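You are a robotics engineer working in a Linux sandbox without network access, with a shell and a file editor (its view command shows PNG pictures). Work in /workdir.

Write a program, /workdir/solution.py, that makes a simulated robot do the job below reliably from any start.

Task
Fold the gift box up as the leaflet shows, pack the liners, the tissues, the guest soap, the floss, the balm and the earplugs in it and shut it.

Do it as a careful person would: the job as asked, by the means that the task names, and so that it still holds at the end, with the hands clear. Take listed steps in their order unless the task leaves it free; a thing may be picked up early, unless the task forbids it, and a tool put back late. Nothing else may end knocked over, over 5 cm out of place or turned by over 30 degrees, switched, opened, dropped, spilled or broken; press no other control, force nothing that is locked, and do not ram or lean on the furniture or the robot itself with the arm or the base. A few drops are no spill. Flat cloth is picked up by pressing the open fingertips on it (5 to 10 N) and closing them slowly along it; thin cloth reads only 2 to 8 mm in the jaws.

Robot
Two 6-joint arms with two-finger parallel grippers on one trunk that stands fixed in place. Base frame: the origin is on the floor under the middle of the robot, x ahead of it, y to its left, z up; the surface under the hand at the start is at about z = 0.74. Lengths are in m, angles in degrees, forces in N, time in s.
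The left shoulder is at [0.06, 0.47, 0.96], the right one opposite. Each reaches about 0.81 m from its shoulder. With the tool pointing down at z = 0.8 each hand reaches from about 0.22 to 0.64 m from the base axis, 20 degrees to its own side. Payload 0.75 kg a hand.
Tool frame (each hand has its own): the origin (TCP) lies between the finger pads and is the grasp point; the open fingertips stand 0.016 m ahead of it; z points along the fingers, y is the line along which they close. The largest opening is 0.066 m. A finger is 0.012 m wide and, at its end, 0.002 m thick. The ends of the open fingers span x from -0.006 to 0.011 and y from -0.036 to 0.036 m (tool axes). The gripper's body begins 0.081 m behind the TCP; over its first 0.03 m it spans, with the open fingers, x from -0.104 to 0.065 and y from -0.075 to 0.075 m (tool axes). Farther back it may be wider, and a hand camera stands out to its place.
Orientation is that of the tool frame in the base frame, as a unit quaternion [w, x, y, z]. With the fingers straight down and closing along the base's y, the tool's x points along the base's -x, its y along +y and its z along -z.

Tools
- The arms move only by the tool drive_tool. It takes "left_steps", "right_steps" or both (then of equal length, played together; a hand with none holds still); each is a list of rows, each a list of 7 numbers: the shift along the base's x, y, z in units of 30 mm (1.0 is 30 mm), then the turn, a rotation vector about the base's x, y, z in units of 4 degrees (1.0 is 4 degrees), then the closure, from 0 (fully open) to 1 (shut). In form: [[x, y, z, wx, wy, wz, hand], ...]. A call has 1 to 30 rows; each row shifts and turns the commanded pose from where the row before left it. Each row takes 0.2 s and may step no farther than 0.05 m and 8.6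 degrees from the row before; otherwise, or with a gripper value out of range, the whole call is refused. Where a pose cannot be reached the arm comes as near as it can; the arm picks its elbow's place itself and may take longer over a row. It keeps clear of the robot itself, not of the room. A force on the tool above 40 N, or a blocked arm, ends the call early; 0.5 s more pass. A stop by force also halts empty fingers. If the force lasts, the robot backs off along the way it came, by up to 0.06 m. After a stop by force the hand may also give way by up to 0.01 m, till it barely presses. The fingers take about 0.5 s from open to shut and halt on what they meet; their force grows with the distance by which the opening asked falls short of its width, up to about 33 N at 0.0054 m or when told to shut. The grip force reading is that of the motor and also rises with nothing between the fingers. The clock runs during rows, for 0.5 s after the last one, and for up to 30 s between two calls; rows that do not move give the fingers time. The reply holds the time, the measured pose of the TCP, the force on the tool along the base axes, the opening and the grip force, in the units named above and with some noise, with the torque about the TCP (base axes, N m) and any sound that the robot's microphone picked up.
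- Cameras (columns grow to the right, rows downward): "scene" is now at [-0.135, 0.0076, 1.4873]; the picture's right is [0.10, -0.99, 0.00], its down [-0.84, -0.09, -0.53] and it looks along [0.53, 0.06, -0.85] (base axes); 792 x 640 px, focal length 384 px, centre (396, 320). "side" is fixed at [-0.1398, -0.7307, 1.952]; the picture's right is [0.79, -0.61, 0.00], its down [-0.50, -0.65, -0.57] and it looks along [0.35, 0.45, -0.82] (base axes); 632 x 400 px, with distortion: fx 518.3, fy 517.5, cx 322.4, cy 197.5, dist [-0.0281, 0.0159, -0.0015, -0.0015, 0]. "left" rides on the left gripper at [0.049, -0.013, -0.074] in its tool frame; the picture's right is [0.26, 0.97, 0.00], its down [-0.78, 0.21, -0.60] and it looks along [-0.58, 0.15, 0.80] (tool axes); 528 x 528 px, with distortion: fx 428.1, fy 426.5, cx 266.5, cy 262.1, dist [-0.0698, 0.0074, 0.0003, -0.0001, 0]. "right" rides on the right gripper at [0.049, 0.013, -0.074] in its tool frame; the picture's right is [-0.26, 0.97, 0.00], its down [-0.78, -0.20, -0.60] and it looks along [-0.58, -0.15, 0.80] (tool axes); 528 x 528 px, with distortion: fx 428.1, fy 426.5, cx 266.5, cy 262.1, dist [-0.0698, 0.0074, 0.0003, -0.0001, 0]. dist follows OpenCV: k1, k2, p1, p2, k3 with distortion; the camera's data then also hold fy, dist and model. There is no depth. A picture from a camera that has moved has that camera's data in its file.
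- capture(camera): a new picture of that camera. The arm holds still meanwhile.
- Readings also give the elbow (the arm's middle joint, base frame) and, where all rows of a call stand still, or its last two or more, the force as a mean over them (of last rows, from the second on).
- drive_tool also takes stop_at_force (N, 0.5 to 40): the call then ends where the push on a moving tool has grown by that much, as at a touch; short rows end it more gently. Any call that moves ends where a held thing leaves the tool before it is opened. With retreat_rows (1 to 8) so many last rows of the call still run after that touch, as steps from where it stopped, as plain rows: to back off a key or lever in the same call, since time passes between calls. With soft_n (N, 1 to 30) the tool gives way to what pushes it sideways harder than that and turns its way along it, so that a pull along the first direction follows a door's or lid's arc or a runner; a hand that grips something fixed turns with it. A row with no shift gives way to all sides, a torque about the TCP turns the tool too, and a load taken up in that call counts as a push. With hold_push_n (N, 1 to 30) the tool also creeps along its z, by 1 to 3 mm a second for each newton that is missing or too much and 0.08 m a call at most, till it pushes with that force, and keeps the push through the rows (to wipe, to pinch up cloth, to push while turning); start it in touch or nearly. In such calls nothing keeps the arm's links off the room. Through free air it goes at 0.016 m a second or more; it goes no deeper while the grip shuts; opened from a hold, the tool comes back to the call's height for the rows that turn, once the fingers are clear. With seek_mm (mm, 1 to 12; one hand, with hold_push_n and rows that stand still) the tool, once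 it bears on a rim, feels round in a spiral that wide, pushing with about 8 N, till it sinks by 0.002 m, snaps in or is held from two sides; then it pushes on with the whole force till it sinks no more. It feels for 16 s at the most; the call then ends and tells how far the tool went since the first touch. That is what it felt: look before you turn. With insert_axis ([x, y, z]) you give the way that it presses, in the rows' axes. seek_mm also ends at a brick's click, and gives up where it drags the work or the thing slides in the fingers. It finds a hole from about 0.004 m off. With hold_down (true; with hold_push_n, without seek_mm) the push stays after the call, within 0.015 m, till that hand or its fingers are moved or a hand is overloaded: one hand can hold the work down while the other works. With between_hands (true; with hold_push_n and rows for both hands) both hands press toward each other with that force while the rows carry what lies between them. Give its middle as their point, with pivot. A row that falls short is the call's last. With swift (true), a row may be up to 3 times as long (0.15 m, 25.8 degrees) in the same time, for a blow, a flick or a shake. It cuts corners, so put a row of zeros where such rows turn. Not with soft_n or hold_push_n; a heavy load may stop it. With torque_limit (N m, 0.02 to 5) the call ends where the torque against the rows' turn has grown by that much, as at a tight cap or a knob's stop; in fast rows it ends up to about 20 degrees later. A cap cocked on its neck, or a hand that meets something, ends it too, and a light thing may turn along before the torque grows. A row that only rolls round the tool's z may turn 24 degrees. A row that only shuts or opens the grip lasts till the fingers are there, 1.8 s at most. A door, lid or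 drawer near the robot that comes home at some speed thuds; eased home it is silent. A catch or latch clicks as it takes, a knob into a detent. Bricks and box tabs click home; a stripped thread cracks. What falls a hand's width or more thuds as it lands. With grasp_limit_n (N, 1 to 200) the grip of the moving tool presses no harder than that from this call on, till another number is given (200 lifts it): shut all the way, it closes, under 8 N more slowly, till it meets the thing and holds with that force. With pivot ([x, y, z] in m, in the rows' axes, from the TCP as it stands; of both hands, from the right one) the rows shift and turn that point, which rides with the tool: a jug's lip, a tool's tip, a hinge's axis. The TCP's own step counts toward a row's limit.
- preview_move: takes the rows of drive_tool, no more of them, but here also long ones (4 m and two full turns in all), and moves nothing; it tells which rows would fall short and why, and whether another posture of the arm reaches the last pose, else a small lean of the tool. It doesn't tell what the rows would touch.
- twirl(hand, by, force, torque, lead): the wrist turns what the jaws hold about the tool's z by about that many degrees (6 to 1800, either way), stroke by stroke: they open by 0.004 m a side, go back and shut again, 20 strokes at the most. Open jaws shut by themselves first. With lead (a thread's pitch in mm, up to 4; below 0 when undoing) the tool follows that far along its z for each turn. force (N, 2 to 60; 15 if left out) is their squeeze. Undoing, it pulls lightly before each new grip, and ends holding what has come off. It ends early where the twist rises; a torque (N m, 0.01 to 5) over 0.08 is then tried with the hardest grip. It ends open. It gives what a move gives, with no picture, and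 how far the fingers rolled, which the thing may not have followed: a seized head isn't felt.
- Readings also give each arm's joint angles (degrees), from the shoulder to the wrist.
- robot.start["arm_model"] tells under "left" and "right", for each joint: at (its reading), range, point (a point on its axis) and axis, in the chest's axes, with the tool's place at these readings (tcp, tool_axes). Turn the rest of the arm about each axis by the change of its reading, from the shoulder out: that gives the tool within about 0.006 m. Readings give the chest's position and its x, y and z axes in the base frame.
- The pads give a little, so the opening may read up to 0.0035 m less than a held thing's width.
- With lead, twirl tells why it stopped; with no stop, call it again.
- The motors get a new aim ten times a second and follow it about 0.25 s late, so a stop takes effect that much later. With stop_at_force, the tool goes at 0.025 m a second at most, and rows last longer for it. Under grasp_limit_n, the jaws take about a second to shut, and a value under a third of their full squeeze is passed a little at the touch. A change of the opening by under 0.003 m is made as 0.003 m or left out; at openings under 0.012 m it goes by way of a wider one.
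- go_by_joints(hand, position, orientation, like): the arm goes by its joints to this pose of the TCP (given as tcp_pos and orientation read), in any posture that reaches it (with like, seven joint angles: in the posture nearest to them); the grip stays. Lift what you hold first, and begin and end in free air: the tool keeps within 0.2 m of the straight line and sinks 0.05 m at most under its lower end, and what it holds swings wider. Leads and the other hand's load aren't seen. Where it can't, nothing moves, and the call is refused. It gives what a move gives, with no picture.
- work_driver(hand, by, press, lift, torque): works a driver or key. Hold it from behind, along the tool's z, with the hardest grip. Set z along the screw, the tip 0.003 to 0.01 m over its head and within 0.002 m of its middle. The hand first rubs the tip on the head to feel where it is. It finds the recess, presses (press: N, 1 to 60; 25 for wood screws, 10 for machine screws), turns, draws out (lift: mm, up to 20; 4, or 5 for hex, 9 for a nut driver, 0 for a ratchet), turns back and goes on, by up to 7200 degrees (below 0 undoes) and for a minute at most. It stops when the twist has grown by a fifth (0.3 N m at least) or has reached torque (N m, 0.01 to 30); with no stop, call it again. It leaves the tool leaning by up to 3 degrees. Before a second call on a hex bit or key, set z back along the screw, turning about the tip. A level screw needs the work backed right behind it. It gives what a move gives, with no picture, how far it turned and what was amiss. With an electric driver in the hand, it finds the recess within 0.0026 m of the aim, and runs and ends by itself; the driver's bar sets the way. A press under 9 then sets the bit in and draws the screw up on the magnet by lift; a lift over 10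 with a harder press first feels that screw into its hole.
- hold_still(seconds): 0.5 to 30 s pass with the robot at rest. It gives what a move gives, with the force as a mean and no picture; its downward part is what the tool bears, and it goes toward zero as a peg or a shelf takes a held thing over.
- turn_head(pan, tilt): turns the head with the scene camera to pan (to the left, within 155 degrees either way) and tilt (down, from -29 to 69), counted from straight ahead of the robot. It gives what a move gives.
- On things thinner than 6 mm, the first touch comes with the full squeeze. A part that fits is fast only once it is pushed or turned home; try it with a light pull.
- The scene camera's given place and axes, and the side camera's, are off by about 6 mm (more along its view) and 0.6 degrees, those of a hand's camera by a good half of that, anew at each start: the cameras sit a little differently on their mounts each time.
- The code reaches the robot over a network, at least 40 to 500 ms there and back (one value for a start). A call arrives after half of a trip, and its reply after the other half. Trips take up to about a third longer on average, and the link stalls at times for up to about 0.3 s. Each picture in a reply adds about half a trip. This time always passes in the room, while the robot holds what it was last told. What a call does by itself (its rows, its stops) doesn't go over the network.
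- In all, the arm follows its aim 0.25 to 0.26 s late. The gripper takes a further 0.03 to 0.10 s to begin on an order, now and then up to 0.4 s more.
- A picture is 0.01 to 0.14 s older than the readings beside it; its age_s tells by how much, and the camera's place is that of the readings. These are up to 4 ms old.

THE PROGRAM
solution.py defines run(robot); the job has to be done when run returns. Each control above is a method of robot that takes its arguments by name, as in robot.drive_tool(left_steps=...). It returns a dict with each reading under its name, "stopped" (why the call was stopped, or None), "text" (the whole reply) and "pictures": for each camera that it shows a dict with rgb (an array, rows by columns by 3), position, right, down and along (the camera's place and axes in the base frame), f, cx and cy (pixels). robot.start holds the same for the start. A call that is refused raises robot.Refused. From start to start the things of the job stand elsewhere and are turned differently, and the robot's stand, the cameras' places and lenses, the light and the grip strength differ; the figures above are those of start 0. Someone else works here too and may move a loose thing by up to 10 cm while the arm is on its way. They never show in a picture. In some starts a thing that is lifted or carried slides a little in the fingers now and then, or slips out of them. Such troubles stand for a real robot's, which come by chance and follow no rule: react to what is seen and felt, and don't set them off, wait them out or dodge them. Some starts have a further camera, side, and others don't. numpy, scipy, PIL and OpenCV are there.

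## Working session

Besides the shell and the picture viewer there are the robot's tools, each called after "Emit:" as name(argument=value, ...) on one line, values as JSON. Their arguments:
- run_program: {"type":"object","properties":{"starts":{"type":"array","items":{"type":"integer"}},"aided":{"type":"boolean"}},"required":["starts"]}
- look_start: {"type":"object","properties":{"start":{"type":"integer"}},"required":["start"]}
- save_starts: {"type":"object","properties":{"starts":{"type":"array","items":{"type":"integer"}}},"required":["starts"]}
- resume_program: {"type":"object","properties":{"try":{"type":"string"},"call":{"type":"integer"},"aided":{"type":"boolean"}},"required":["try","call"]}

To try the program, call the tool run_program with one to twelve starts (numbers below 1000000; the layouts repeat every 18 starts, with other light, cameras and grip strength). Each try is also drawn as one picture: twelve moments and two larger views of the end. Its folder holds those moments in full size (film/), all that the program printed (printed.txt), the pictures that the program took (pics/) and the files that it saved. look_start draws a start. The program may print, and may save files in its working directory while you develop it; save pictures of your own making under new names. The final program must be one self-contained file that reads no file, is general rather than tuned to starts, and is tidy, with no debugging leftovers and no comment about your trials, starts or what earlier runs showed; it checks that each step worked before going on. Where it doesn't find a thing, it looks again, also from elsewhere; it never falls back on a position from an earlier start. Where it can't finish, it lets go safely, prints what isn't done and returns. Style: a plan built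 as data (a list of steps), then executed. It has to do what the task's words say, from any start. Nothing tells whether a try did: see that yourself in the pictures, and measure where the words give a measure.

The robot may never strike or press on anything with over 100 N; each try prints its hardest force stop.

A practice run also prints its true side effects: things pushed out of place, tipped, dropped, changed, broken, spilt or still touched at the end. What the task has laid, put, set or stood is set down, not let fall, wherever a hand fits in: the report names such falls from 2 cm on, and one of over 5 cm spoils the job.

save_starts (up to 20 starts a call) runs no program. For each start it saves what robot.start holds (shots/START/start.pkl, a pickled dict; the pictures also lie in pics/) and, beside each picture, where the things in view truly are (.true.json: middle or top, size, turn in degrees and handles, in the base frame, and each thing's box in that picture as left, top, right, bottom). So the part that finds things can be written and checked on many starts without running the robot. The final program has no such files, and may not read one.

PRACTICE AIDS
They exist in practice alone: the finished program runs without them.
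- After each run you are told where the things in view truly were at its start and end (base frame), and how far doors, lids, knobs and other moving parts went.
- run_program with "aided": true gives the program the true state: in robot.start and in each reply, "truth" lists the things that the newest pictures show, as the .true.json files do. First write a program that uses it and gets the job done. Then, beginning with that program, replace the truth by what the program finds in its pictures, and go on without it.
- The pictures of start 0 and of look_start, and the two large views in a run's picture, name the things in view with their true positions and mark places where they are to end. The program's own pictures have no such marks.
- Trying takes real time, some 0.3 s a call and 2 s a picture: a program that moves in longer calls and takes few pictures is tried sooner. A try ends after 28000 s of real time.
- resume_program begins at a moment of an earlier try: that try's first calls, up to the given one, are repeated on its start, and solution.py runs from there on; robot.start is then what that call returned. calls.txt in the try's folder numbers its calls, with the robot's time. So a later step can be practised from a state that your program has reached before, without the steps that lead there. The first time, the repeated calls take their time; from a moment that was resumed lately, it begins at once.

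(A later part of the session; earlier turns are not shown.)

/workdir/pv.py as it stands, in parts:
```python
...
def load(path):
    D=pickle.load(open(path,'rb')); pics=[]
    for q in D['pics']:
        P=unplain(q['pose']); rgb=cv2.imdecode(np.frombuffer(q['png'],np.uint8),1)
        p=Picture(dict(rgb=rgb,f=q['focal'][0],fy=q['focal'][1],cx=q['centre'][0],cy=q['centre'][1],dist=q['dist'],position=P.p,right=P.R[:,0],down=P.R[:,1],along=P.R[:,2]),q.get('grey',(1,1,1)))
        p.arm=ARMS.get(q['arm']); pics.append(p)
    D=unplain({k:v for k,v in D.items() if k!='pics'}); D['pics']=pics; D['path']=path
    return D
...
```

```bash
cd /workdir; cat src/d_sight.py src/dd_fit.py src/g_goods.py | head -c 29500
```

```text
# ------------------------------------------------------------------- sight

CELL = 4 * MM


class Picture:
    """A camera's picture with its lens and its pose."""

    def __init__(self, data, grey=(1, 1, 1)):
        self.rgb, self.grey = np.asarray(data['rgb'])[..., :3].astype(np.float32), np.array(grey, np.float32)
        self.height, self.width = self.rgb.shape[:2]
        self.focal = np.array([data['f'], data.get('fy', data['f'])], float)
        self.centre = np.array([data['cx'], data['cy']], float)
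        self.dist = np.array(data.get('dist', np.zeros(5)), float)
        axes = np.transpose([data['right'], data['down'], data['along']])
        self.given = self.believed = self.pose = Pose(data['position'], Rotation.from_matrix(axes).as_matrix())
        self.arm = self.joints = None
        soft = gaussian_filter(self.rgb, (0.6, 0.6, 0))
        self.bright = soft.max(2)
        self.red = 300 * (soft[..., 0] - soft[..., 1]) / (soft.sum(2) + 60)
        shade = self.bright / np.percentile(self.bright, 85)
        dark = cv2.morphologyEx(((shade < 0.25) | (shade < 0.45) & (self.red < 27)).astype(np.uint8), cv2.MORPH_OPEN, np.ones((5, 5)))
        self.blind = cv2.dilate(dark, np.ones((5, 5), np.uint8))

    def project(self, points, pose=None):
        pose = pose or self.pose
        q = (np.asarray(points) - pose.p) @ pose.R
        depth = np.maximum(q[..., 2], 1e-3)
        x, y = np.clip(q[..., 0] / depth, -1.6, 1.6), np.clip(q[..., 1] / depth, -1.6, 1.6)
        k1, k2, p1, p2, k3 = self.dist
        r2 = x * x + y * y
        scale = 1 + r2 * (k1 + r2 * (k2 + r2 * k3))
        bent = np.stack([x * scale + 2 * p1 * x * y + p2 * (r2 + 2 * x * x),
                         y * scale + p1 * (r2 + 2 * y * y) + 2 * p2 * x * y], -1)
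        return bent * self.focal + self.centre

    def on_plane(self, pixels, height):
        """Where the pixels' rays meet a level plane."""
        matrix = np.array([[self.focal[0], 0, self.centre[0]], [0, self.focal[1], self.centre[1]], [0, 0, 1]])
        flat = cv2.undistortPoints(np.asarray(pixels, float).reshape(-1, 1, 2), matrix, self.dist).reshape(-1, 2)
        rays = np.c_[flat, np.ones(len(flat))] @ self.pose.R.T
        return self.pose.p + rays * ((height - self.pose.p[2]) / np.minimum(rays[:, 2:], -1e-3))

    def shows(self, pixels, margin=3):
        return np.all((pixels > margin) & (pixels < [self.width - 1 - margin, self.height - 1 - margin]), -1)

    def card_masks(self):
        """Pixels of the card's colour, and dark ones (the robot), behind which anything may be."""
        level = np.percentile(self.bright, 85)
        dark = cv2.morphologyEx((self.bright < 0.42 * level).astype(np.uint8), cv2.MORPH_OPEN, np.ones((5, 5)))
        red, green, blue = np.moveaxis(gaussian_filter(self.rgb, (1, 1, 0)), 2, 0)
        card = (self.red > 9) & (blue - green > -0.55 * (red - green)) & (dark == 0)
        return card, dark > 0

    def table_colour(self, blank):
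        """The colour that the table has around the flat blank, which serves as this camera's grey."""
        pixels = self.project(blank(FLAT_EDGES[0] + 0.015 * FLAT_EDGES[1]))
        columns, rows = pixels[self.shows(pixels) & (sample(self.blind, pixels, 0) == 0)].astype(int).T
        colour = np.median(self.rgb[rows, columns], 0)
        return colour / colour.mean()

    def colours(self):
        """Each pixel's hue, its saturation, and its brightness beside the table's."""
        red, green, blue = np.moveaxis(gaussian_filter(self.rgb, (0.6, 0.6, 0)) / self.grey, 2, 0)
        chroma = (red - green / 2 - blue / 2 + 0.866j * (green - blue)) / (red + green + blue + 30)
        return np.angle(chroma, deg=True), np.abs(chroma), self.bright / np.percentile(self.bright, 75)

    def from_above(self, image, xs, ys, height):
        """An image of this picture's size, laid out on a level plane."""
        pixels = self.project(np.stack([*np.meshgrid(xs, ys), np.full((len(ys), len(xs)), height)], -1))
        return (sample(image, pixels) * self.shows(pixels)).astype(np.float32)


def sample(image, pixels, order=1):
    return map_coordinates(image, [pixels[..., 1], pixels[..., 0]], order=order, mode='nearest')


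def find_steps(image, pixels, normals, reach, blind=None):
    """The steepest fall of an image along each normal: where it is and how steep."""
    offsets = np.arange(-reach - 1, reach + 1.01, 0.25)
    probes = pixels[:, None] + normals[:, None] * offsets[None, :, None]
    values = sample(image, probes)
    fall = values[:, :-4] - values[:, 4:]
    if blind is not None:
        fall = fall * (sample(blind, probes[:, 2:-2], 0) == 0)
    best, peak = fall.argmax(1), fall.max(1)
    near = np.abs(np.arange(fall.shape[1]) - best[:, None]) < 8
    weight = np.clip(fall - 0.6 * peak[:, None], 0, None) * near
    shift = weight @ offsets[2:-2] / (weight.sum(1) + 1e-9)
    return pixels + normals * shift[:, None], peak


def search_shape(picture, evidence, mask, corner, yaws):
    """Tries a shape, given as a mask from above, at every turn and place on the table. Gives the best pose and its match."""
    xs, ys = np.arange(-0.15, 1.0, CELL), np.arange(-0.95, 0.8, CELL)
    evidence = picture.from_above(evidence, xs, ys, TABLE + CARD)
    shape = mask - 0.5 * (cv2.dilate(mask, np.ones((11, 11), np.uint8)) - mask)
    half, best = 92, (-np.inf, None)
    for yaw in yaws:
        R = rot_z(yaw)[:2, :2]
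        template = cv2.warpAffine(shape.astype(np.float32), np.c_[R, R @ corner / CELL + half], (2 * half + 1,) * 2)
        _, score, _, (column, row) = cv2.minMaxLoc(cv2.matchTemplate(evidence, template, cv2.TM_CCORR))
        if score > best[0]:
            best = (score, on_table(xs[column + half], ys[row + half], yaw))
    return best[1], best[0] / mask.sum()


def search_blank(picture):
    card, dark = picture.card_masks()
    return search_shape(picture, np.where(card, 1.0, np.where(dark, 0.0, -1.0)), *flat_mask(CELL, 0.025), np.arange(-180, 180, 3.0))


def match_flat(picture, blank, reaches):
    """Fits the picture's pose to the flat blank's edges. Gives the matches and their typical miss in pixels."""
    points, normals = FLAT_EDGES
    start = blank.inverse() @ picture.pose
    blind = cv2.dilate(picture.card_masks()[1].astype(np.uint8), np.ones((7, 7), np.uint8))
    change = np.zeros(6)

    def camera(v):
        return Pose(start.p + v[3:] * MM, from_vector(v[:3]) @ start.R)

    for reach in reaches:
        pixels = picture.project(points, camera(change))
        across = unit(picture.project(points + 1e-4 * normals, camera(change)) - pixels)
        found, peak = find_steps(picture.red, pixels, across, reach, blind)
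        good = picture.shows(pixels, 5) & (peak > 3.5)
        if good.sum() < 25:
            return None, np.inf
        matches = points[good], found[good], across[good]

        def misses(v):
            return np.r_[edge_misses(picture, camera(v), matches), v[:3] * reach * 0.04, v[3:] * reach * 0.012]

        change = least_squares(misses, change, loss='cauchy', f_scale=max(0.3, reach / 5), max_nfev=15).x
    picture.pose = blank @ camera(change)
    return matches, np.median(np.abs(edge_misses(picture, camera(change), matches)))


def edge_misses(picture, camera, matches):
    points, found, across = matches
    return np.sum((picture.project(points, camera) - found) * across, 1)


def finger_edges():
    """Points on the open fingers' outline as a hand's camera sees it, with the outline's direction."""
    points, directions = [], []
    for s in (1, -1):
        far, near = np.array([-2.16, s * 33.14, 16.6]), np.array([7.36, s * 33.1, 16.4])
        outer = np.array([7.36, s * 36.96, 16.4])
        far_edge, outer_edge = np.array([-0.371, s * 0.105, -1]), np.array([0.201, s * 0.433, -1])
        points += [far + far_edge * t for t in np.linspace(3, 30, 10)]
        points += [far + (near - far) * t for t in np.linspace(0.15, 0.85, 8)]
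        points += [outer + outer_edge * t for t in np.linspace(3, 14, 8)]
        directions += [s * far_edge] * 10 + [s * (far - near)] * 8 + [-s * outer_edge] * 8
    return np.array(points) * MM, unit(directions) * MM


def match_fingers(arm, pictures):
    """Finds the open fingers, the only thing that is dark in all of a hand's pictures."""
    picture, brightest = pictures[0], np.max([p.bright for p in pictures], 0)
    points, directions = finger_edges()
    darkness = -np.minimum(brightest, 0.6 * np.percentile(brightest, 70))
    errors = arm.errors.copy()

    def outline(errors):
        pixels = picture.project(points, arm.mount(errors))
        along = unit(picture.project(points + 0.1 * directions, arm.mount(errors)) - pixels)
        return pixels, np.c_[-along[:, 1], along[:, 0]]

    shifts = np.stack(np.meshgrid(*[np.arange(-12, 12.1, 1.0)] * 3), -1).reshape(-1, 3)
    errors[9:12] = 0
    across = outline(errors)[1]
    tried = picture.project(points[None] - shifts[:, None] * MM, arm.mount(errors))
    errors[9:12] = shifts[np.argmax((sample(darkness, tried - 4 * across) - sample(darkness, tried + 4 * across)).sum(1))]
    for reach in (7, 4, 3):
        pixels, across = outline(errors)
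        found, peak = find_steps(darkness, pixels, across, reach)
        good = picture.shows(pixels) & (peak > 10)
        matches = points[good], found[good], across[good]

        def misses(shift):
            return np.r_[edge_misses(picture, arm.mount(np.r_[errors[:9], shift]), matches), 0.05 * shift]

        errors[9:12] = least_squares(misses, errors[9:12], loss='cauchy', f_scale=max(0.5, reach / 4)).x
    return matches


ERROR_SPREAD = np.array([1.2, 0.7, 0.8, 3.5, 2.0, 2.5, 0.25, 0.25, 0.25, 4.0, 4.0, 4.0, 3.0, 3.0, 2.0, 0.3, 0.3])


def calibrate(arms, views, blank, fingers):
    """Fits the arms' errors and the blank's pose to all matched hand pictures. Gives that pose."""
    first = np.array([blank.p[0] / MM, blank.p[1] / MM, yaw_of(blank)])
    bent = [picture.joints + FLEX * picture.arm.loads(picture.joints) for picture, _ in views]

    def view_misses(x):
        back = on_table(x[0] * MM, x[1] * MM, x[2]).inverse()
        errors = dict(zip(arms, x[3:].reshape(len(arms), -1)))
        ends = {arm: (back @ arm.base(errors[arm]), arm.mount(errors[arm])) for arm in arms}
        for (picture, matches), q in zip(views, bent):
            base, mount = ends[picture.arm]
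            yield edge_misses(picture, base @ picture.arm.forward(q + errors[picture.arm][:6]) @ mount, matches)

    def misses(x):
        parts = [miss * min(1.0, np.sqrt(40 / len(miss))) for miss in view_misses(x)] + [(x[:3] - first) / [30, 30, 6]]
        for arm, errors in zip(arms, x[3:].reshape(len(arms), -1)):
            parts.append(errors / ERROR_SPREAD)
            if arm in fingers:
                picture, matches = fingers[arm]
                parts.append(0.7 * edge_misses(picture, arm.mount(errors), matches))
        return np.concatenate(parts)

    x = least_squares(misses, np.r_[first, np.concatenate([arm.errors for arm in arms])], loss='soft_l1', max_nfev=20).x
    for arm, errors in zip(arms, x[3:].reshape(len(arms), -1)):
        arm.errors = errors
    return on_table(x[0] * MM, x[1] * MM, x[2])


# ------------------------------------------------ seeing the half-folded box

NAMES = list(PANELS)
Outline = namedtuple('Outline', 'panel parent point along outward')
Fit = namedtuple('Fit', 'box share support')


def make_outline(pitch=7 * MM):
    """Points along all cut edges (their parent is -1) and creases of the blank."""
    contours = {name: (panel[3][:, :2] / MM).astype(np.float32) for name, panel in PANELS.items()}
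    loops = [(name, panel[3]) for name, panel in PANELS.items()] + [('floor', np.c_[slot, np.full(4, CARD / 2)][::-1]) for slot in SLOTS]
    rows = []
    for number, (name, loop) in enumerate(loops):
        sense = np.sign(cv2.contourArea((loop[:, :2] / MM).astype(np.float32), True)) * (1 if number < len(PANELS) else -1)
        for a, b in zip(loop, np.roll(loop, -1, 0)):
            outward, count = sense * np.cross(unit(b - a), UP), round(np.linalg.norm(b - a) / pitch)
            for k in range(count):
                point = a + (b - a) * (k + 0.5) / count
                beside = [other for other in NAMES if other != name and number < len(PANELS)
                          and cv2.pointPolygonTest(contours[other], tuple((point / MM + 0.4 * outward)[:2]), False) > 0]
                if not beside or PANELS[name][0] in beside:
                    rows.append((NAMES.index(name), NAMES.index(beside[0]) if beside else -1, point, unit(b - a), outward))
    return Outline(*map(np.array, zip(*rows)))


def panel_bounds():
    """Each panel's convex hull as eight half planes."""
    bounds = np.zeros((len(PANELS), 8, 3))
    for k, panel in enumerate(PANELS.values()):
        planes = ConvexHull(panel[3][:, :2]).equations
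        bounds[k] = planes[np.arange(8) % len(planes)]
    return bounds


def lineage(name):
    return [name] + lineage(PANELS[name][0]) if name else []


OUTLINE, BOUNDS = make_outline(), panel_bounds()
MOVES = np.array([[joint in lineage(name) for name in NAMES] for joint in NAMES])   # which panels each crease moves


class Edges:
    """The edges of a box at which a picture should show the card's colour ending."""

    def __init__(self, box, picture, panels=None):
        frames = list(box.frames().values())
        R, p = np.array([frame.R for frame in frames]), np.array([frame.p for frame in frames])
        chosen = np.ones(len(NAMES), bool) if panels is None else panels
        panel, parent, *flat = (field[chosen[OUTLINE.panel]] for field in OUTLINE)
        points, along, outward = (np.einsum('nij,nj->ni', R[panel], vector) for vector in flat)
        points += p[panel]
        ray, normal, cut = unit(points - picture.pose.p), R[panel, :, 2], parent < 0
        side = np.cross(along, ray)
        length, side = np.linalg.norm(side, axis=1), unit(side)
        width = np.sum(side * outward, 1)
        side *= np.sign(width)[:, None]
        beyond = np.sum(side * np.einsum('nij,nj->ni', R[parent], flat[2]), 1)
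        points += np.where(cut[:, None], -np.sign(np.sum(normal * ray, 1))[:, None] * normal, 1.2 * side) * CARD / 2
        pixels = picture.project(points)
        good = np.where(cut, np.abs(width) > 0.14, beyond < -0.02) & (length > 0.3) & picture.shows(pixels, 5)
        good &= (sample(picture.blind, pixels, 0) == 0) & ((panel > 0) | (box.folds['front'] < 60) | (np.abs(flat[0][:, 1] - 0.0705) > 0.004))
        good &= points[:, 0] + ray[:, 0] * (DECK_TOP - points[:, 2]) / ray[:, 2] > DECK_FRONT + 5 * MM
        good[good] = ~self.hidden(R, p, picture.pose.p, points[good], panel[good], parent[good])
        self.picture, self.panel, self.points, self.pixels, self.weight = picture, panel[good], points[good], pixels[good], length[good]
        tangent = unit(picture.project(self.points + along[good] * MM) - self.pixels)[:, ::-1] * [-1, 1]
        self.across = tangent * np.sign(np.sum(tangent * (picture.project(self.points + side[good] * MM) - self.pixels), 1))[:, None]

    @staticmethod
    def hidden(R, p, eye, points, panel, parent):
        """Which edges lie behind other panels, or are creases that lie before them."""
        eyes = np.einsum('kji,kj->ki', R, eye - p)[:, None]
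        rays = (points - eye) @ R
        share = (CARD / 2 - eyes[..., 2]) / (rays[..., 2] + 1e-12)
        hits = eyes[..., :2] + share[..., None] * rays[..., :2]
        inside = (hits @ BOUNDS[..., :2].transpose(0, 2, 1) + BOUNDS[:, None, :, 2]).max(2) < 1.5 * MM
        others = (np.arange(len(R))[:, None] != panel) & (np.arange(len(R))[:, None] != parent)
        before = (1 - share) * np.linalg.norm(rays, axis=2) > 2.5 * MM
        return np.any(inside & others & (share > 0) & (before | (parent >= 0)), 0)

    def support(self):
        """How well each edge shows, from 1 down to below 0."""
        offsets = np.arange(-3, 3.1) * (1.0 if self.picture.arm else 0.7)
        values = sample(self.picture.red, self.pixels[:, None] + self.across[:, None] * offsets[None, :, None])
        fall = np.clip((values[:, :-2] - values[:, 2:]) / 9, 0, 1) * [0.6, 0.9, 1.0, 0.9, 0.6]
        return self.weight * (fall.max(1, initial=0) - 0.4 - 0.5 * (values[:, :3].max(1, initial=0) < 9))


def panel_scores(box, pictures, panels=None):
    views = [Edges(box, picture, panels) for picture in pictures]
    return sum(np.bincount(view.panel, view.support(), len(NAMES)) for view in views)


def search_place(box, pictures, panels, reach, swing):
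    """The box moved to where the card's colour best fills its outline."""
    for cell, notch in ((reach / 8, swing / 5), (reach / 32, swing / 15)):
        steps = np.arange(-8, 9) * cell
        shifts = np.stack(np.meshgrid(steps, steps, 0), -1).reshape(-1, 1, 3)
        yaws = np.arange(-5, 6) * notch
        scores = np.zeros((len(yaws), len(shifts))) - 0.1 * np.linalg.norm(shifts[:, 0], axis=1) / 0.01
        for picture in pictures:
            edges = Edges(box, picture, panels)
            scale = np.linalg.norm(box.pose.p - picture.pose.p) / picture.focal[0]
            soft = gaussian_filter(np.where(picture.blind, 0.5, picture.red > 9), 0.6 * cell / scale)
            points, across = edges.points[::3], edges.across[::3] * max(0.8 * cell, 4 * MM) / scale
            for i, yaw in enumerate(yaws):
                pixels = picture.project(about(box.pose.p, UP, yaw)(points) + shifts)
                scores[i] += np.sum((sample(soft, pixels - across, 0) - sample(soft, pixels + across, 0)) * picture.shows(pixels), 1)
        i, k = np.unravel_index(scores.argmax(), scores.shape)
        box = Box(about(box.pose.p, UP, yaws[i]).shifted(shifts[k, 0]) @ box.pose, box.folds)
    return box


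def refine_box(box, pictures, reaches, spreads, panels=None):
    """Fits the box's place, its creases within their spreads, and a slight turn of each camera to the edges."""
    count = 3 + len(NAMES)
    first = np.r_[box.pose.p[:2] / MM, yaw_of(box.pose), list(box.folds.values()), np.zeros(2 * len(pictures))]
    spread = np.r_[30, 30, 10, spreads, np.repeat([0.25 if picture.arm else 0.12 for picture in pictures], 2)]
    state = first.copy()
    for reach in reaches:
        frames = box.frames()
        origins = np.array([box.pose.p] + [frames[name](PANELS[name][1]) for name in NAMES[1:]])
        axes = np.radians([UP] + [frames[name].R @ PANELS[name][2] for name in NAMES[1:]])
        normal, pull = np.diag(spread ** -2.0), (first - state) / spread ** 2
        for k, picture in enumerate(pictures):
            own = slice(count + 2 * k, count + 2 * k + 2)
            picture.pose = picture.believed @ Pose(R=from_vector([*state[own], 0]))
            edges, pixels = Edges(box, picture, panels), reach * (1.0 if picture.arm else 0.5)
            found, peak = find_steps(picture.red, edges.pixels, edges.across, max(pixels, 1.5), picture.blind)
            miss = np.sum((found - edges.pixels) * edges.across, 1)
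            slope = np.stack([np.sum((picture.project(edges.points + step) - edges.pixels) * edges.across, 1) for step in np.eye(3) * MM], 1) / MM
            turns = np.einsum('nkj,nj->nk', np.cross(axes, edges.points[:, None] - origins), slope) * MOVES.T[edges.panel]
            J = np.zeros((len(miss), len(state)))
            J[:, :2], J[:, 2], J[:, 4:count] = slope[:, :2] * MM, turns[:, 0], turns[:, 1:]
            J[:, own] = -np.radians(np.cross(edges.points - picture.pose.p, slope) @ picture.pose.R[:, :2])
            weight = 0.2 * edges.weight * np.clip(peak / 5 - 0.4, 0, 1) / (1 + (miss / max(0.7, pixels / 2.5)) ** 2)
            normal, pull = normal + J.T @ (J * weight[:, None]), pull + J.T @ (weight * miss)
        state += np.linalg.solve(normal, pull)
        box = Box(on_table(state[0] * MM, state[1] * MM, state[2]), dict(zip(NAMES, state[3:count])))
    return box


def scan_folds(box, pictures, ranges):
    """Tries each uncertain crease all through its range, from the floor outward, and keeps the likeliest shapes."""
    shapes, waiting = [box], np.array([name in ranges for name in NAMES])
    for k in np.flatnonzero(waiting):
        name, waiting[k] = NAMES[k], False
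        loose = MOVES[waiting].any(0)
        crease, frames = Crease(box, name), box.frames()
        radius = max(np.linalg.norm(np.cross(frames[other](PANELS[other][3]) - crease.origin, crease.axis), axis=1).max()
                     for other, moved in zip(NAMES, MOVES[k]) if moved)
        low, likely, high = ranges[name]
        angles = span(low, high, np.degrees(3 * MM / radius))

        def merit(shape, panels=None):
            scores = panel_scores(shape, pictures, panels)
            return np.where(loose, np.maximum(scores, 0), scores).sum() - 0.06 * abs(shape.folds[name] - likely)

        peaks = []
        for shape in shapes:
            merits = np.array([merit(shape.changed({name: angle}), MOVES[k]) for angle in angles])
            tops = np.flatnonzero(merits >= maximum_filter1d(merits, 3))
            peaks += [shape.changed({name: angles[i]}) for i in tops[np.argsort(-merits[tops])[:3]]]
        merits = np.array([merit(shape) for shape in peaks])
        margin = 40 if (MOVES[k] & loose).any() else 3
        shapes = [peaks[i] for i in np.argsort(-merits)[:4] if merits[i] > merits.max() - margin]
    return shapes[0]


def covered(box, picture):
    """The share of the card's colour on the table, this side of the leaflet, that the box accounts for."""
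    masks = np.zeros((2, picture.height, picture.width), np.uint8)
    around = [[x, box.pose.p[1] + y, TABLE] for x, y in ((0.2, -0.35), (0.54, -0.35), (0.54, 0.1), (0.2, 0.1))]
    cv2.fillPoly(masks[0], [picture.project(around).astype(np.int32)], 1)
    for name, frame in box.frames().items():
        cv2.fillPoly(masks[1], [picture.project(frame(PANELS[name][3])).astype(np.int32)], 1)
    card = picture.card_masks()[0] & (masks[0] > 0)
    return cv2.dilate(masks[1], np.ones((7, 7), np.uint8))[card].sum() / (card.sum() + 1)


def fit_box(box, pictures, ranges, reach=0.04, swing=10):
    """The box as the pictures show it, of which the scene camera's is the first, with how well they bear it out."""
    for picture in pictures:
        picture.pose = picture.believed
    box = box.changed({name: likely for name, (_, likely, _) in ranges.items()})
    doubtful = MOVES[[name in ranges and np.ptp(ranges[name]) > 30 for name in NAMES]].any(0)
    known = ~doubtful if np.sum(~doubtful[OUTLINE.panel]) > 150 else None
    spreads = np.array([6.0 if name in ranges else 0.4 for name in NAMES])
    box = search_place(box, pictures, known, reach, swing)
    box = refine_box(box, pictures, (8, 6, 4, 3), spreads / 2, known)
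    box = scan_folds(box, pictures, ranges)
    box = refine_box(box, pictures, (4, 3, 3, 2, 2), spreads)
    support = np.concatenate([Edges(box, picture).support() for picture in pictures])
    whole = covered(box, pictures[0])
    return Fit(box, whole * np.sum(support > 0) / max(len(support), 40 * len(pictures)), whole * support.sum())


def make_out(box, pictures, expected, fast):
    """Fits the box as it is expected to be or, failing that, as it was, or anywhere and anyhow. Some creases are fast."""
    folds = {name: angle for name, angle in box.folds.items() if name not in ('floor', *fast)}
    ranges = {name: (angle - 12, angle, angle + 12) for name, angle in folds.items() if abs(angle) > 3} | expected
    unchanged = ranges | {name: (min(low, box.folds[name]), box.folds[name], high) for name, (low, _, high) in expected.items()}
    anyhow = {name: (-20 if 'ear' in name or name == 'flap' else 0, angle, 125) for name, angle in folds.items()}
    fits = []
    for guess, enough in (((ranges,), 0.88), ((unchanged,), 0.84), ((ranges, 0.17, 35), 0.8), ((anyhow, 0.17, 35), 0)):
        fits.append(fit_box(box, pictures, *guess))
        best = max(fits, key=lambda fit: fit.support)
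        if best.share > enough:
            break
    return best

# ---------------------------------------------------------------- the goods
# A good's frame: origin in the middle of its foot, x along the width by which it is taken, y along its length.

class Good:
    """One of the goods: its size and its place in the box (mm), and the colour of its wrapping or else of its label."""

    def __init__(self, size, place, hues, saturation, brightness, label=0):
        self.size, self.place = np.array(size) * MM, np.array([*place, 3]) * MM
        self.hues, self.saturation, self.brightness, self.label = hues, saturation, brightness, label * MM

    def likeness(self, picture):
        """How much each pixel looks like it, from 0 to 1."""
        hue, saturation, brightness = picture.colours
        like = (np.clip((np.ptp(self.hues) / 2 - np.abs(wrap(hue - np.mean(self.hues)))) / 5 + 0.5, 0, 1)
                * np.clip(4 * (saturation / self.saturation - 1) + 0.5, 0, 1) * (self.brightness[0] < brightness) * (brightness < self.brightness[1]))
        lettering = int(0.022 * picture.focal[0] / (picture.pose.p[2] - TABLE)) | 1
        return cv2.morphologyEx(like.astype(np.float32), cv2.MORPH_CLOSE, np.ones((lettering, lettering)))

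    def template(self, yaw, slant, half=50):
        """Its look from above in mm: for its coloured top, against what lies around its sides, which show at a slant."""
        extent = [self.label] * 2 if self.label else self.size[:2]
        top = np.array([[-1, -1], [1, -1], [1, 1], [-1, 1]]) * extent / MM / 2 @ rot_z(yaw)[:2, :2].T + half
        template = np.zeros((2 * half + 1,) * 2, np.float32)
        outline = cv2.convexHull(np.round(16 * np.vstack([top, top + (not self.label) * slant * self.size[2] / MM])).astype(np.int32))
        cv2.polylines(template, [outline], True, -1, 12, shift=4)
        cv2.fillConvexPoly(template, outline, 0.3, shift=4)
        cv2.fillConvexPoly(template, np.round(16 * top).astype(np.int32), 1, shift=4)
        return template / template[template > 0].sum()


GOODS = {'liners': Good((35, 46, 25), (54, -23), (-50, -13), 0.095, (0.75, 9)),
         'tissues': Good((35, 46, 25), (0, -23), (-178, -145), 0.095, (0.6, 9)),
         'guest soap': Good((36, 50, 20), (-54, -23), (36, 72), 0.11, (0.6, 9)),
         'floss': Good((42, 42, 17), (0, 31), (115, 160), 0.06, (0.35, 9), label=27),
         'balm': Good((41, 41, 19), (-55, 30), (-2, 16), 0.18, (0.6, 9), label=27),
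         'earplugs': Good((34, 48, 24), (53, 30), (-75, -15), 0.075, (0.1, 0.72))}
TRAY_SIZE = np.array([170, 250, 12]) * MM


def search_tray(picture):
    hue, saturation, brightness = picture.colours
    slate = (brightness > 0.25) & (brightness < 0.7) & (np.abs(wrap(hue + 130)) < 45) & (saturation > 0.012)
    mask = np.pad(np.ones(np.round(TRAY_SIZE[1::-1] / CELL).astype(int), np.uint8), 6)
    evidence = np.where(slate, 1.0, np.where((brightness > 0.7) & (saturation < 0.05), -1.0, 0.0))
    return search_shape(picture, evidence, mask, -(np.array(mask.shape[::-1]) - 1) * CELL / 2, np.arange(-90, 90, 3.0))


def find_good(good, pictures, near=None):
    """A good's pose in the pictures, anywhere on the table or near a point, and how well they show it, up to 1."""
    likes, top = [good.likeness(picture) for picture in pictures], TABLE + CARD + good.size[2]
    if near is None:
        xs, ys, width = np.arange(0.12, 0.66, CELL), np.arange(-0.4, 0.55, CELL), int((good.label or good.size[0]) / CELL)
        plans = [picture.from_above(like, xs, ys, top) for picture, like in zip(pictures, likes)]
        _, _, _, (column, row) = cv2.minMaxLoc(sum(cv2.blur(plan, (width,) * 2) - cv2.blur(plan, (3 * width,) * 2) for plan in plans))
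        near = np.array([xs[column], ys[row]])
    xs, ys = near[:2, None] + np.arange(-75, 76) * MM
    plans = [picture.from_above(like, xs, ys, top) for picture, like in zip(pictures, likes)]
    slants = [(picture.pose.p[:2] - near[:2]) / (picture.pose.p[2] - TABLE) for picture in pictures]
    best = (-np.inf, None, 0.0)
    for yaw in np.arange(0, 90 if good.label else 180, 2.5):
        scores = np.array([cv2.matchTemplate(plan, good.template(yaw, slant), cv2.TM_CCORR) for plan, slant in zip(plans, slants)])
        _, score, _, (column, row) = cv2.minMaxLoc(scores.sum(0))
        if score > best[0]:
            best = (score, Pose((xs[column + 50], ys[row + 50], TABLE + CARD), rot_z(yaw)), scores[:, row, column].max())
    return best[1:]


def block_points(size, pitch=7 * MM):
    """Points all through a block that stands on its origin."""
    return np.stack(np.meshgrid(*[span(-size[i] / 2, size[i] / 2, pitch) for i in (0, 1)], span(0, size[2], pitch)), -1).reshape(-1, 3)


def lies_inside(box, pose):
    x, y, _ = box.pose.inverse()(pose.p)
    return abs(x) < 0.083 and -0.06 < y < 0.053


def free_place(box, name, others):
    """A good's own place in the box or, where another has got into it, the nearest one with room for the fingers."""
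    good = GOODS[name]
    taken = cKDTree(box.pose.inverse()(np.vstack([box.pose([1, 1, 0]), *others]))[:, :2])
    footprint = block_points((good.size + [0.018, 0, 0]) * [1, 1, 0])[:, :2]
    spots = [good.place] + [np.array([x, y, 3]) * MM for x in range(-60, 61, 5) for y in range(-35, 36, 5)]
    return box.pose @ Pose(max(spots, key=lambda spot: 50 * min(taken.query(footprint + spot[:2])[0].min(), 0.004) - np.linalg.norm(spot - good.place)))


def good_grip(pose, lean, flip, gap):
    """The 
```

```bash
cd /workdir; cat src/g_goods.py | tail -75; cat exp.py; ls runs | tail -8; tail -3 runs/100_start20/calls.txt; W=1500 ./lg 8 | head -80
```

```text
def find_good(good, pictures, near=None):
    """A good's pose in the pictures, anywhere on the table or near a point, and how well they show it, up to 1."""
    likes, top = [good.likeness(picture) for picture in pictures], TABLE + CARD + good.size[2]
    if near is None:
        xs, ys, width = np.arange(0.12, 0.66, CELL), np.arange(-0.4, 0.55, CELL), int((good.label or good.size[0]) / CELL)
        plans = [picture.from_above(like, xs, ys, top) for picture, like in zip(pictures, likes)]
        _, _, _, (column, row) = cv2.minMaxLoc(sum(cv2.blur(plan, (width,) * 2) - cv2.blur(plan, (3 * width,) * 2) for plan in plans))
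        near = np.array([xs[column], ys[row]])
    xs, ys = near[:2, None] + np.arange(-75, 76) * MM
    plans = [picture.from_above(like, xs, ys, top) for picture, like in zip(pictures, likes)]
    slants = [(picture.pose.p[:2] - near[:2]) / (picture.pose.p[2] - TABLE) for picture in pictures]
    best = (-np.inf, None, 0.0)
    for yaw in np.arange(0, 90 if good.label else 180, 2.5):
        scores = np.array([cv2.matchTemplate(plan, good.template(yaw, slant), cv2.TM_CCORR) for plan, slant in zip(plans, slants)])
        _, score, _, (column, row) = cv2.minMaxLoc(scores.sum(0))
        if score > best[0]:
            best = (score, Pose((xs[column + 50], ys[row + 50], TABLE + CARD), rot_z(yaw)), scores[:, row, column].max())
    return best[1:]


def block_points(size, pitch=7 * MM):
    """Points all through a block that stands on its origin."""
    return np.stack(np.meshgrid(*[span(-size[i] / 2, size[i] / 2, pitch) for i in (0, 1)], span(0, size[2], pitch)), -1).reshape(-1, 3)


def lies_inside(box, pose):
    x, y, _ = box.pose.inverse()(pose.p)
    return abs(x) < 0.083 and -0.06 < y < 0.053


def free_place(box, name, others):
    """A good's own place in the box or, where another has got into it, the nearest one with room for the fingers."""
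    good = GOODS[name]
    taken = cKDTree(box.pose.inverse()(np.vstack([box.pose([1, 1, 0]), *others]))[:, :2])
    footprint = block_points((good.size + [0.018, 0, 0]) * [1, 1, 0])[:, :2]
    spots = [good.place] + [np.array([x, y, 3]) * MM for x in range(-60, 61, 5) for y in range(-35, 36, 5)]
    return box.pose @ Pose(max(spots, key=lambda spot: 50 * min(taken.query(footprint + spot[:2])[0].min(), 0.004) - np.linalg.norm(spot - good.place)))


def good_grip(pose, lean, flip, gap):
    """The aim at which the fingers stand low on either side of a good, the wrist leaning along its length."""
    return fingertip_at(pose([0, -0.00012 * lean, 7 * MM]), hand_axes(flip * pose.R[:, 0], pose.R[:, 1] * lean), gap=gap)


def carrying_aims(arm, name, pose, place, obstacles, limit):
    """The grip on a good and the aim that sets it down, within reach and with the most room.
    The hand keeps short of a limit in x, which rises like a leaning board."""
    width, length, _ = GOODS[name].size
    obstacles = cKDTree(obstacles)

    def room(aim):
        if not arm.follows([aim, aim.backed(0.07), aim.shifted(UP * 0.075)]) or arm.slack(aim.pose) < 0.012:
            return -np.inf
        points = hand_points(aim)
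        body = points[:len(GRIPPER_POINTS)]
        return min(obstacles.query(body, distance_upper_bound=0.03)[0].min() / 0.018,
                   obstacles.query(points[len(body):], distance_upper_bound=0.03)[0].min() / 0.008, deck_clearance(points) / 0.015,
                   (limit + 0.57 * (points[:, 2] - TABLE) - points[:, 0]).min() / 0.015 + 1, (body[:, 2].min() - TABLE) / 0.02, 1.0)

    best = (-np.inf, None)
    for flip, lean in itertools.product((1, -1), range(0, 41, 5)):
        takes = [good_grip(pose @ Pose(R=rot_z(yaw)), lean, flip, min(width + spare, OPENING))
                 for yaw in range(0, 360, {'balm': 20, 'floss': 90}.get(name, 180)) for spare in (0.02, 0.012)]
        take = max(takes, key=lambda aim: room(aim) + 20 * aim.gap - 0.0005 * abs(arm.joints_for(aim.pose)[5]))
        for tilt in (0, 5, 10, 15):
            tipped = about(place([0, length / 2, 0]), place.R[:, 0], -tilt)
            put = Aim(tipped @ good_grip(place, lean, flip, 0).pose, width + 0.006)
            score = min(room(take), room(put)) - 0.012 * tilt - 0.003 * lean
            if score > best[0]:
                best = (score, (take, put))
    if best[0] < -0.1:
        raise Trouble(f'the {name} cannot be reached')
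    return best[1]
def run(robot):
    j = resume(robot, '099_start20/a'); s = -1; R = j.right; box = j.box
    touch, press, flick = pry_ways(box, s)
    j.hold(j.left, [(-s * 10, 62, 60), (-s * 40, 102, 60)], touch + flick)
    crease = Crease(box, 'side-'); across = box.pose.R[:, 0]
    for lean, push, down, gap in ((6, 14, 1, .064), (6, 14, 4, .064), (13, 14, 1, .064), (0, 14, 1, .064), (-6, 14, 1, .064), (6, 20, 1, .064), (13, 20, 3, .064), (6, 14, 1, .03)):
        def at(angle, beyond=0.0, radial=0.0, down=0.0):
            force = -radial * crease.radial(angle) + min(angle / 10, 2.5) * crease.tangent(angle) - down * UP
            return fingertip_at(crease.outside(angle, SIDE_WIDTH + beyond), hand_axes(across, crease.out * (lean - 0.2 * angle)), s, gap, force)
        def note(t):
            j.T = {}; j.picture(); b, f = j.truth_now()
            return '%s tip%s F%s side %.1f' % (t, b.pose.inverse()(tip(R, s))[[0, 2]] / MM, np.round(R.force), f.get('side-', np.nan))
        try:
            start = at(0, 7 * MM); j.work(R, [start.shifted(UP * 0.02), (start.shifted(UP * 0.01), 0.02), (at(0, 7 * MM, down=3), 0.004)], TABLE)
            miss = UP * (R.pose.p - R.aim.pose.p); z = miss[2] / MM
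            j.against(R, shifted([(at(0, 0, 4, down), 0.004), at(0, 0, push, down), at(0, 0, push, down)], miss)); a = note('press')
            miss += across * np.clip(across @ (R.pose.p - R.aim.pose.p), -1.5 * MM, 1.5 * MM)
            j.against(R, shifted([at(5, 0, push), at(9, 0, push)], miss)); b = note('up')
            log(lean, push, down, gap, 'z %.1f' % z, a, b)
            j.against(R, [at(4, 0, 2), at(4, 8 * MM), at(4, 8 * MM).shifted(UP * .02)])
        except Trouble as e:
            log(lean, push, down, 'stop'); j.body.start_afresh(R); j.lift(R)
    j.see(); j.save('a')
096_start20
096_start23
096_start27
096_start31
097_start20
098_start20
099_start20
100_start20
307 622.4 s capture
308 622.6 s capture
309 622.9 s capture
#### 096_start20

== 0 (#0):surveyed [ 409.8 -213.4] -32.6 off [-0.3 2.7] 0.3 tray [422. 130.] 6 
== 1 (#38): | #46 t90 q0.94 382,-221,-18 | #54 t110 q0.94 363,-226,-12 | #62 t128 q0.95 351,-228,-8 lift the far side off the table: the box does not slide | #66 t130 q0.94 351,-228,-7 | #74 t150 q0.94 346,-228,-6 | #82 t168 q0.93 343,-228,-5 | #93 t200 q0.91 340,-226,-6 side+ 15
== 2 (#93): | #101 t217 q0.90 340,-227,-4 | #112 t254 q0.95 336,-225,-5 side+ 84 fe+ -13 be+ -10
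== 3 (#112): | #120 t274 q0.96 412,-228,-1 | #131 t306 q0.95 412,-228,-0 side- 1 | #142 t337 q0.96 413,-227,1 side- 1 | #153 t369 q0.96 413,-225,2 side- 1GAVE UP
#### 096_start23

== 0 (#0):surveyed [359.5 -77.8] 37.4 off [-0.5 3.6] 0.6 tray [394. 294.] 78 
== 1 (#38): | #46 t106 q0.90 337,-227,5 | #54 t124 q0.89 334,-232,2 | #65 t158 q0.88 332,-230,1 side+ 20
== 2 (#65): | #76 t197 q0.93 330,-230,-0 side+ 84 fe+ -15 be+ -10
== 3 (#76): | #84 t219 q0.90 414,-226,-2 F#87 r[-27 -6 22] | #95 t252 q0.91 411,-224,-2 side- 1 | #106 t285 q0.91 411,-221,-1 side- 9
== 4 (#106): | #117 t325 q0.95 410,-219,0 side- 82 fe- -5 be- -4
== 5 (#117): | #125 t346 q0.94 378,-226,-0 | #137 t380 q0.96 377,-221,0 side+ 80 be+ 88
== 6 (#137): | #149 t416 q0.97 376,-217,-0 side- 79 be- 89
== 7 (#149): | #162 t462 q0.97 374,-217,-0 side+ 80 fe+ 87
== 8 (#162): | #176 t511 q0.98 373,-215,-0 side- 74 fe- 88
== 9 (#176): | #189 t558 q0.96 374,-213,0 front 29 side+ 84
== 10 (#189): | #197 t585 q0.97 373,-230,0 front 17 rim 59
== 11 (#197): | #205 t608 q0.97 337,-144,2 | #213 t628 q0.97 330,-132,2 #218 drive_tool: stopped in row 21 (left hand): FORCE at 40 N | #228 t668 q0.96 328,-138,3 front 46 inner 4(1!) side+ 77 #233 drive_tool: stopped in row 23 (left hand): FORCE at 40 N | #243 t711 q0.96 331,-137,4 front 50 inner 9 #248 drive_tool: stopped in row 28 (left hand): FORCE at 40 N | #258 t755 q0.96 334,-133,4 inner 14 be+ 75 be- 77GAVE UP
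#### 096_start27

== 0 (#0):surveyed [ 336.7 -288.9] 13.8 off [-3.1 -1.9] -0.4 tray [374. 106.] -15 
== 1 (#38): | #46 t94 q0.93 330,-232,2 | #58 t132 q0.91 328,-227,2 side+ 20
== 2 (#58): | #69 t171 q0.96 326,-225,1 side+ 84 fe+ -19 be+ -10
== 3 (#69): | #77 t193 q0.95 417,-228,-0 | #88 t227 q0.94 417,-226,1 side- 16
== 4 (#88): | #99 t267 q0.97 417,-225,1 side- 83 fe- -7 be- -6
== 5 (#99): | #107 t289 q0.96 374,-224,3 fe+ -16 | #119 t324 q0.96 371,-222,2 side+ 80 be+ 88
== 6 (#119): | #131 t359 q0.96 369,-219,2 side- 80 be- 89
== 7 (#131): | #144 t406 q0.97 367,-218,2 side+ 80 fe+ 87
== 8 (#144): | #160 t458 q0.96 3s 365,-216,2 fe- 88
== 9 (#160): | #168 t481 q0.96 374,-224,2 | #181 t528 q0.96 374,-224,2 front 30 side+ 84
== 10 (#181): | #189 t556 q0.98 373,-237,2 front 13 rim 59
== 11 (#189): | #197 t579 q0.97 336,-155,4 F#202 l[-7 22 24] | #221 t646 q0.86 3s 340,-153,3 front 52 rim 93(57!) inner 23(61!) side+ 89 side- 89 fe- 98(87!) | #229 t669 q0.87 331,-177,3 rim 91(57!) inner 22(60!) fe+ 97 fe- 93(85!) F#250 l[ 9 -30 -21] | #256 t736 q0.74 8s 309,-123,-1 front 52(40!) rim 39(18!) inner 9(51!) side+ 78 fe+ 95(86!) side- 78(83!) fe- 83(87!) | #264 t764 q0.73 7s 331,-184,-2 front 50(40!) rim 36(19!) inner 15(51!) side+ 83 fe+ 78(86!) side- 82 fe- 87 #268 drive_tool: stopped in row 10 (left hand): FORCE at 40 N | #278 t806 q0.77 26s 334,-179,0 front 63(51!) rim 32(21!) inner 16(52!) side+ 76 fe+ 57 be+ 71 be- 79GAVE UP
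#### 096_start31

== 0 (#0):surveyed [ 359. -199.] 20.3 off [ 8. -1.] 0.1 tray [418. 118.] 84 
== 1 (#38): | #46 t91 q0.89 339,-232,5 | #57 t123 q0.88 336,-228,4 side+ 21
== 2 (#57): | #65 t141 q0.89 331,-231,1 | #76 t179 q0.94 328,-229,1 side+ 84 fe+ -13 be+ -10
== 3 (#76): | #84 t200 q0.91 414,-227,-2 | #95 t233 q0.91 413,-225,-1 side- 8
== 4 (#95): | #106 t272 q0.93 417,-223,-0 side- 82 fe- -5 be- -2
== 5 (#106): | #114 t292 q0.94 377,-226,2 | #126 t326 q0.96 376,-223,2 side+ 80 be+ 88
== 6 (#126): | #138 t361 q0.96 374,-219,2 side- 79 be- 89
== 7 (#138): | #151 t406 q0.94 373,-218,2 side+ 80 fe+ 87
== 8 (#151): | #165 t453 q0.95 372,-215,2 side- 78 fe- 87
== 9 (#165): | #173 t473 q0.95 373,-226,2 | #186 t519 q0.95 372,-226,3 front 31 side+ 84
== 10 (#186): | #194 t546 q0.96 373,-239,4 front 16 rim 57
== 11 (#194): | #202 t568 q0.96 340,-144,6 | #210 t588 q0.96 331,-132,6 #222 drive_tool: heard: click, click | #227 t640 q0.91 333,-132,6 front 90 rim 92(81!) inner 90(98!) side+ 89 side- 89 fe- 98(90!)
== 12 (#227): | #238 t669 q0.93 395,-134,0 | #251 t712 q0.94 396,-136,-0 back 33 lid 4(0!)
== 13 (#251): | #266 t770 q0.92 389,-132,-3 back 33 lid -1 wing+ 73 | #277 t811 q0.93 387,-128,-3 back 32 lid -1 wing+ 71 | #288 t840 q0.95 394,-133,-0 | #298 t875 q0.95 392,-129,0 back 30 lid -0 wing+ 92
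== 14 (#298): #307 drive_tool: stopped in row 15 (right hand): the held thing left the tool | #316 t934 q0.93 390,-126,1 back 27 lid 1 wing- 87
== 15 (#316): | #327 t973 q0.92 387,-116,1 rim 81(95!) inner 98(84!) back 23 lid 2(-2!) flap 73
== 16 (#327): | #338 t1004 q0.91 325,-110,0 rim 81(95!) inner 98(84!) goods #342 t1012 in 0 goods #351 t1036 in 1 [ 53. -21.]
== 17 (#351): goods #360 t1060 in 2 [ -6. -11.]
== 18 (#360): goods #369 t1082 in 3 [-52. -26.]
== 19 (#369): goods #378 t1102 in 4 [-2. 32.]
== 20 (#378): goods #387 t1123 in 5 [-54. 35.]
== 21 (#387): | #397 t1148 q0.90 331,-114,-0 rim 81(95!) inner 98(84!) goods #401 t1156 in 5 goods #410 t1178 in 6 [50. 28.]
== 22 (#410): | #414 t1185 q0.88 331,-114,-0 rim 81(95!) inner 98(84!) | #429 t1229 q0.84 4s 330,-101,-0 rim 81(93!) inner 98(86!) back 90 lid 89 flap 72(87!) be+ 81 wing+ 92 be- 83 wing- 86END #429
#### 097_start20
 touch0 #159 l e[ 0 -1 2] F[-6 11 21] g59/60 r e[-1 1 0] F[0 2 3] g66/64 | [0 0] 0 tip [-163.4 0.9 30.2] aim [-161.4 0.5 30.2] [ 50.4 15.9 129.2 -11.1 31.4 143.6] touch1 #161 l e[ 0 -1 2] F[-7 11 21] g59/60 r e[-1 0 0] F[2 1 5] g66/64 | [0 0] 0 tip [-163.6 0.2 10.6] aim [-161.4 0.5 10.2] [ 50.4 19.3 129.6 -12.5 27.7 145.2] touch2 #163 l e[ 0 -1 2] F[-4 8 19] g59/60 r e[-2 -1 2] F[-1 0 23] g66/64 | [ 0 -1] 0 tip [-164. -0.8 1.6] aim [-161.3 0.8 0.2] [ 50.4 20.8 130. -13.5 25.7 146.2] touch3 #165 l e[ 0 -1 2] F[-8 16 20] g59/60 r e[-7 0 1] F[-18 -6 20] g66/64 | [ 0 -1] 0 tip [-160.4 0.2 1.6] aim [-152.3 0.8 0.2] [ 49.8 21.4 128.8 -12. 26.8 143.5] touch4 #167 l e[ 0 -1 2] F[ 7 1 20] g59/60 r e[-2 0 1] F[-16 -4 21] g66/64 | [ 0 -1] 0 tip [-155.3 0.6 1.6] aim [-152.1 0.6 0.2] [ 49.2 21.6 128.2 -11.9 26.7 143. ] pre #170 l e[ 1 -2 2] F[ 5 4 22] g59/60 r e[4 0 2] F[ 1 5 -1] g66/64 | [ 0 -1] 0 tip [-151.6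 0.5 1.6] aim [-154.3 0.9 0.2] [ 48.8 21.4 128.6 -13. 25.5 144.4] flick2 #172 l e[ 1 -2 2] F[ 6 2 20] g59/60 r e[ 0 -1 2] F[-16 -5 8] g66/64 | [ 0 -1] 0 tip [-151.3 0.4 1.6] aim [-150.7 0.9 0.2] [ 48.7 21.4 128.6 -13. 25.5 144.4] flick3 #174 l e[ 0 -2 2] F[ 7 0 20] g59/60 r e[ 1 -1 -1] F[-10 -2 -9] g66/64 | [ 1 -1] 0 side- 3 tip [-151.3 0.2 4.6] aim [-151.1 1.7 5.5] [ 48. 21.5 127.5 -10.3 27.9 141. ] flick4 #176 l e[ 0 -2 2] F[ 6 2 20] g59/60 r e[ 1 -2 -2] F[ -9 -1 -10] g66/64 | [ 1 -1] 0 side- 7 tip [-151.3 0.2 8.5] aim [-150.8 2.1 10.7] [ 47.3 21.3 126.6 -8. 29.8 138.1] flick5 #179
#### 098_start20
 | #189 t408 q0.96 408,-226,3 pressed #192 l e[ 0 -1 2] F[-11 18 12] g0/0 r e[-1 -3 2] F[-3 -1 24] g0/0 | [ 1 -2] 0 fe+ -9 drag 0 8 6 #194 l e[2 2 2] F[-15 16 13] g0/0 r e[ 3 -1 3] F[11 -1 4] g0/0 | [20 -3] 8 fe+ -9 pressed #198 l e[ 0 -2 2] F[-9 12 11] g20/20 r e[-1 -2 3] F[-8 -1 24] g20/20 | [0 1] 0 wing+ 1 fe+ -9 drag 0.02 8 12 #200 l e[2 1 2] F[-13 19 11] g20/20 r e[0 1 3] F[-13 0 17] g20/20 | [-1 4] -1 wing+ 1 fe+ -9 pressed #204 l e[ 0 -2 2] F[-2 2 13] g20/20 r e[-1 -2 2] F[-2 0 26] g20/20 | [0 0] 0 fe+ -9 wing+ 1 drag 0.02 12 6 #206 l e[-2 0 2] F[ 13 -17 3] g20/20 r e[3 0 3] F[12 1 5] g20/20 | [11 -2] 5 fe+ -9 pressed #210 l e[ 0 -2 2] F[-2 2 13] g0/0 r e[ 1 -1 3] F[-17 -1 26] g0/0 | [-2 2] 0 fe+ -9 wing+ 1 #211 drive_tool: stopped in row 8 (right hand): FORCE at 40 N
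#### 099_start20
 | #215 t461 q0.96 410,-221,-3 | #235 t505 q0.95 410,-221,-3 e [-1.4 -0.9 1.4] [-1.2 0.6 17.7] [-161.3 -1.1 1.5] [-1.6 3. 18. ] e [ 2.6 -2.1 0.4] [-11.3 -0.7 5.7] [-150.3 -1.9 2. ] [11.5 -1.1 19.9] e [0.3 0.6 1.7] [ 0.8 0.5 -6.3] [-158.1 0.5 63.9] [ 1.1 -1.2 18.8] | #246 t536 q0.96 410,-220,-2 side- 1
#### 100_start20
6 14 1 0.064 z 1.4 press tip[-151.3 2.1] F[-13. -4. 3.] side -0.0 up tip[-151. 8.1] F[-11. -2. -8.] side 6.36 14 4 0.064 z 1.4 press tip[-151.5 1.8] F[-9. -1. 3.] side 0.4 up tip[-151.2 8.7] F[-10. -2. -9.] side 8.413 14 1 0.064 z 1.8 press tip[-151.4 3.5] F[-9. 0. 5.] side 0.7 up tip[-144.2 14.9] F[-2. -0. -7.] side 0.30 14 1 0.064 z 4.1 press tip[-141.8 9. ] F[-0. 1. -6.] side 0.3 up tip[-140.2 15.1] F[-2. 0. -7.] side 0.3 F#277 r[-13 -12 34]-6 14 1 0.064 z 10.6 press tip[-141. 15.3] F[-0. -0. -6.] side 0.3 up tip[-139. 22.8] F[-2. 1. -7.] side 0.36 20 1 0.064 z 1.1 press tip[-151. 2.6] F[-18. -8. 4.] side -0.0 up tip[-151.2 6.8] F[-15. -2. -9.] side 5.213 20 3 0.064 z 1.5 press tip[-151.5 2.4] F[-13. -6. 4.] side 1.0 up tip[-151.1 9. ] F[-11. -2. -11.] side 8.46 14 1 0.03 z 1.1 press tip[-151.7 3.4] F[-9. -6. 4.] side 0.0 up tip[-150.8 10.4] F[ -8. -1. -10.] side 7.2 | #309 t622 q0.94 413,-221,1 fe+ -14
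```

```bash
cd /workdir; grep -oh 'side[+-] 1[3-9][0-9]' runs/*/log.txt runs/*/printed.txt 2>/dev/null | sort | uniq -c | sort -k3 -n | tail -12; grep -l 'side[+-] 1[4-9][0-9]' runs/*/log.txt | tail; grep -oh 'wing[+-] 1[3-9][0-9]' runs/*/log.txt | sort | uniq -c | sort -k3 -n | tail -4; python3 - <<'E'
import pickle,glob
d=pickle.load(open(sorted(glob.glob('/workdir/runs/096_start23/see_*.pkl'))[-1],'rb'))
for n,t in d['T'].items(): print(n,{k:v for k,v in t.items() if k not in('name','box','centre','size','yaw')})
E
```

```text
      1 wing+ 146
      1 wing- 146
      1 wing+ 150
      1 wing- 163
gift box {'tilt': 0, 'foot_top_z': [0.74, 0.743]}
liners {'tilt': 0, 'foot_top_z': [0.744, 0.769]}
gift box inside {'top': [0.335, -0.138, 0.743]}
tissues {'tilt': 0, 'foot_top_z': [0.744, 0.769]}
guest soap {'tilt': 0, 'foot_top_z': [0.744, 0.764]}
floss {'tilt': 0, 'foot_top_z': [0.744, 0.761]}
balm {'tilt': 0, 'foot_top_z': [0.744, 0.763]}
earplugs {'tilt': 0, 'foot_top_z': [0.744, 0.768]}
gift box inner wall {'handles': [[0.331, -0.055, 0.821]], 'moves': 'turns', 'axis': [1.0, 0.05, 0.0], 'pivot': [0.329, -0.031, 0.787], 'now': 14.4, 'shut_open': [90.0, 0.0]}
gift box wall top {'moves': 'turns', 'axis': [1.0, 0.05, 0.0], 'pivot': [0.329, -0.029, 0.781], 'now': 59.2, 'shut_open': [90.0, 0.0]}
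gift box left back ear {'handles': [[0.397, -0.22, 0.765]], 'moves': 'turns', 'axis': [-0.19, -0.01, -0.98], 'pivot': [0.445, -0.204, 0.767], 'now': 73.6, 'shut_open': [90.0, 0.0]}
gift box right front ear {'handles': [[0.276, -0.064, 0.773]], 'moves': 'turns', 'axis': [0.22, 0.01, -0.98], 'pivot': [0.224, -0.069, 0.767], 'now': 87.5, 'shut_open': [90.0, 0.0]}
gift box front wall {'moves': 'turns', 'axis': [1.0, 0.05, 0.0], 'pivot': [0.331, -0.06, 0.741], 'now': 51.3, 'shut_open': [90.0, 0.0]}
gift box lid {'moves': 'turns', 'axis': [-1.0, -0.05, 0.0], 'pivot': [0.342, -0.263, 0.742], 'now': -0.0, 'shut_open': [90.0, 0.0]}
gift box left lid wing {'handles': [[0.477, -0.342, 0.742]], 'moves': 'turns', 'axis': [0.05, -1.0, 0.0], 'pivot': [0.442, -0.329, 0.741], 'now': 0.2, 'shut_open': [90.0, 0.0]}
gift box back wall {'moves': 'turns', 'axis': [-1.0, -0.05, 0.0], 'pivot': [0.339, -0.213, 0.742], 'now': 0.0, 'shut_open': [90.0, 0.0]}
```

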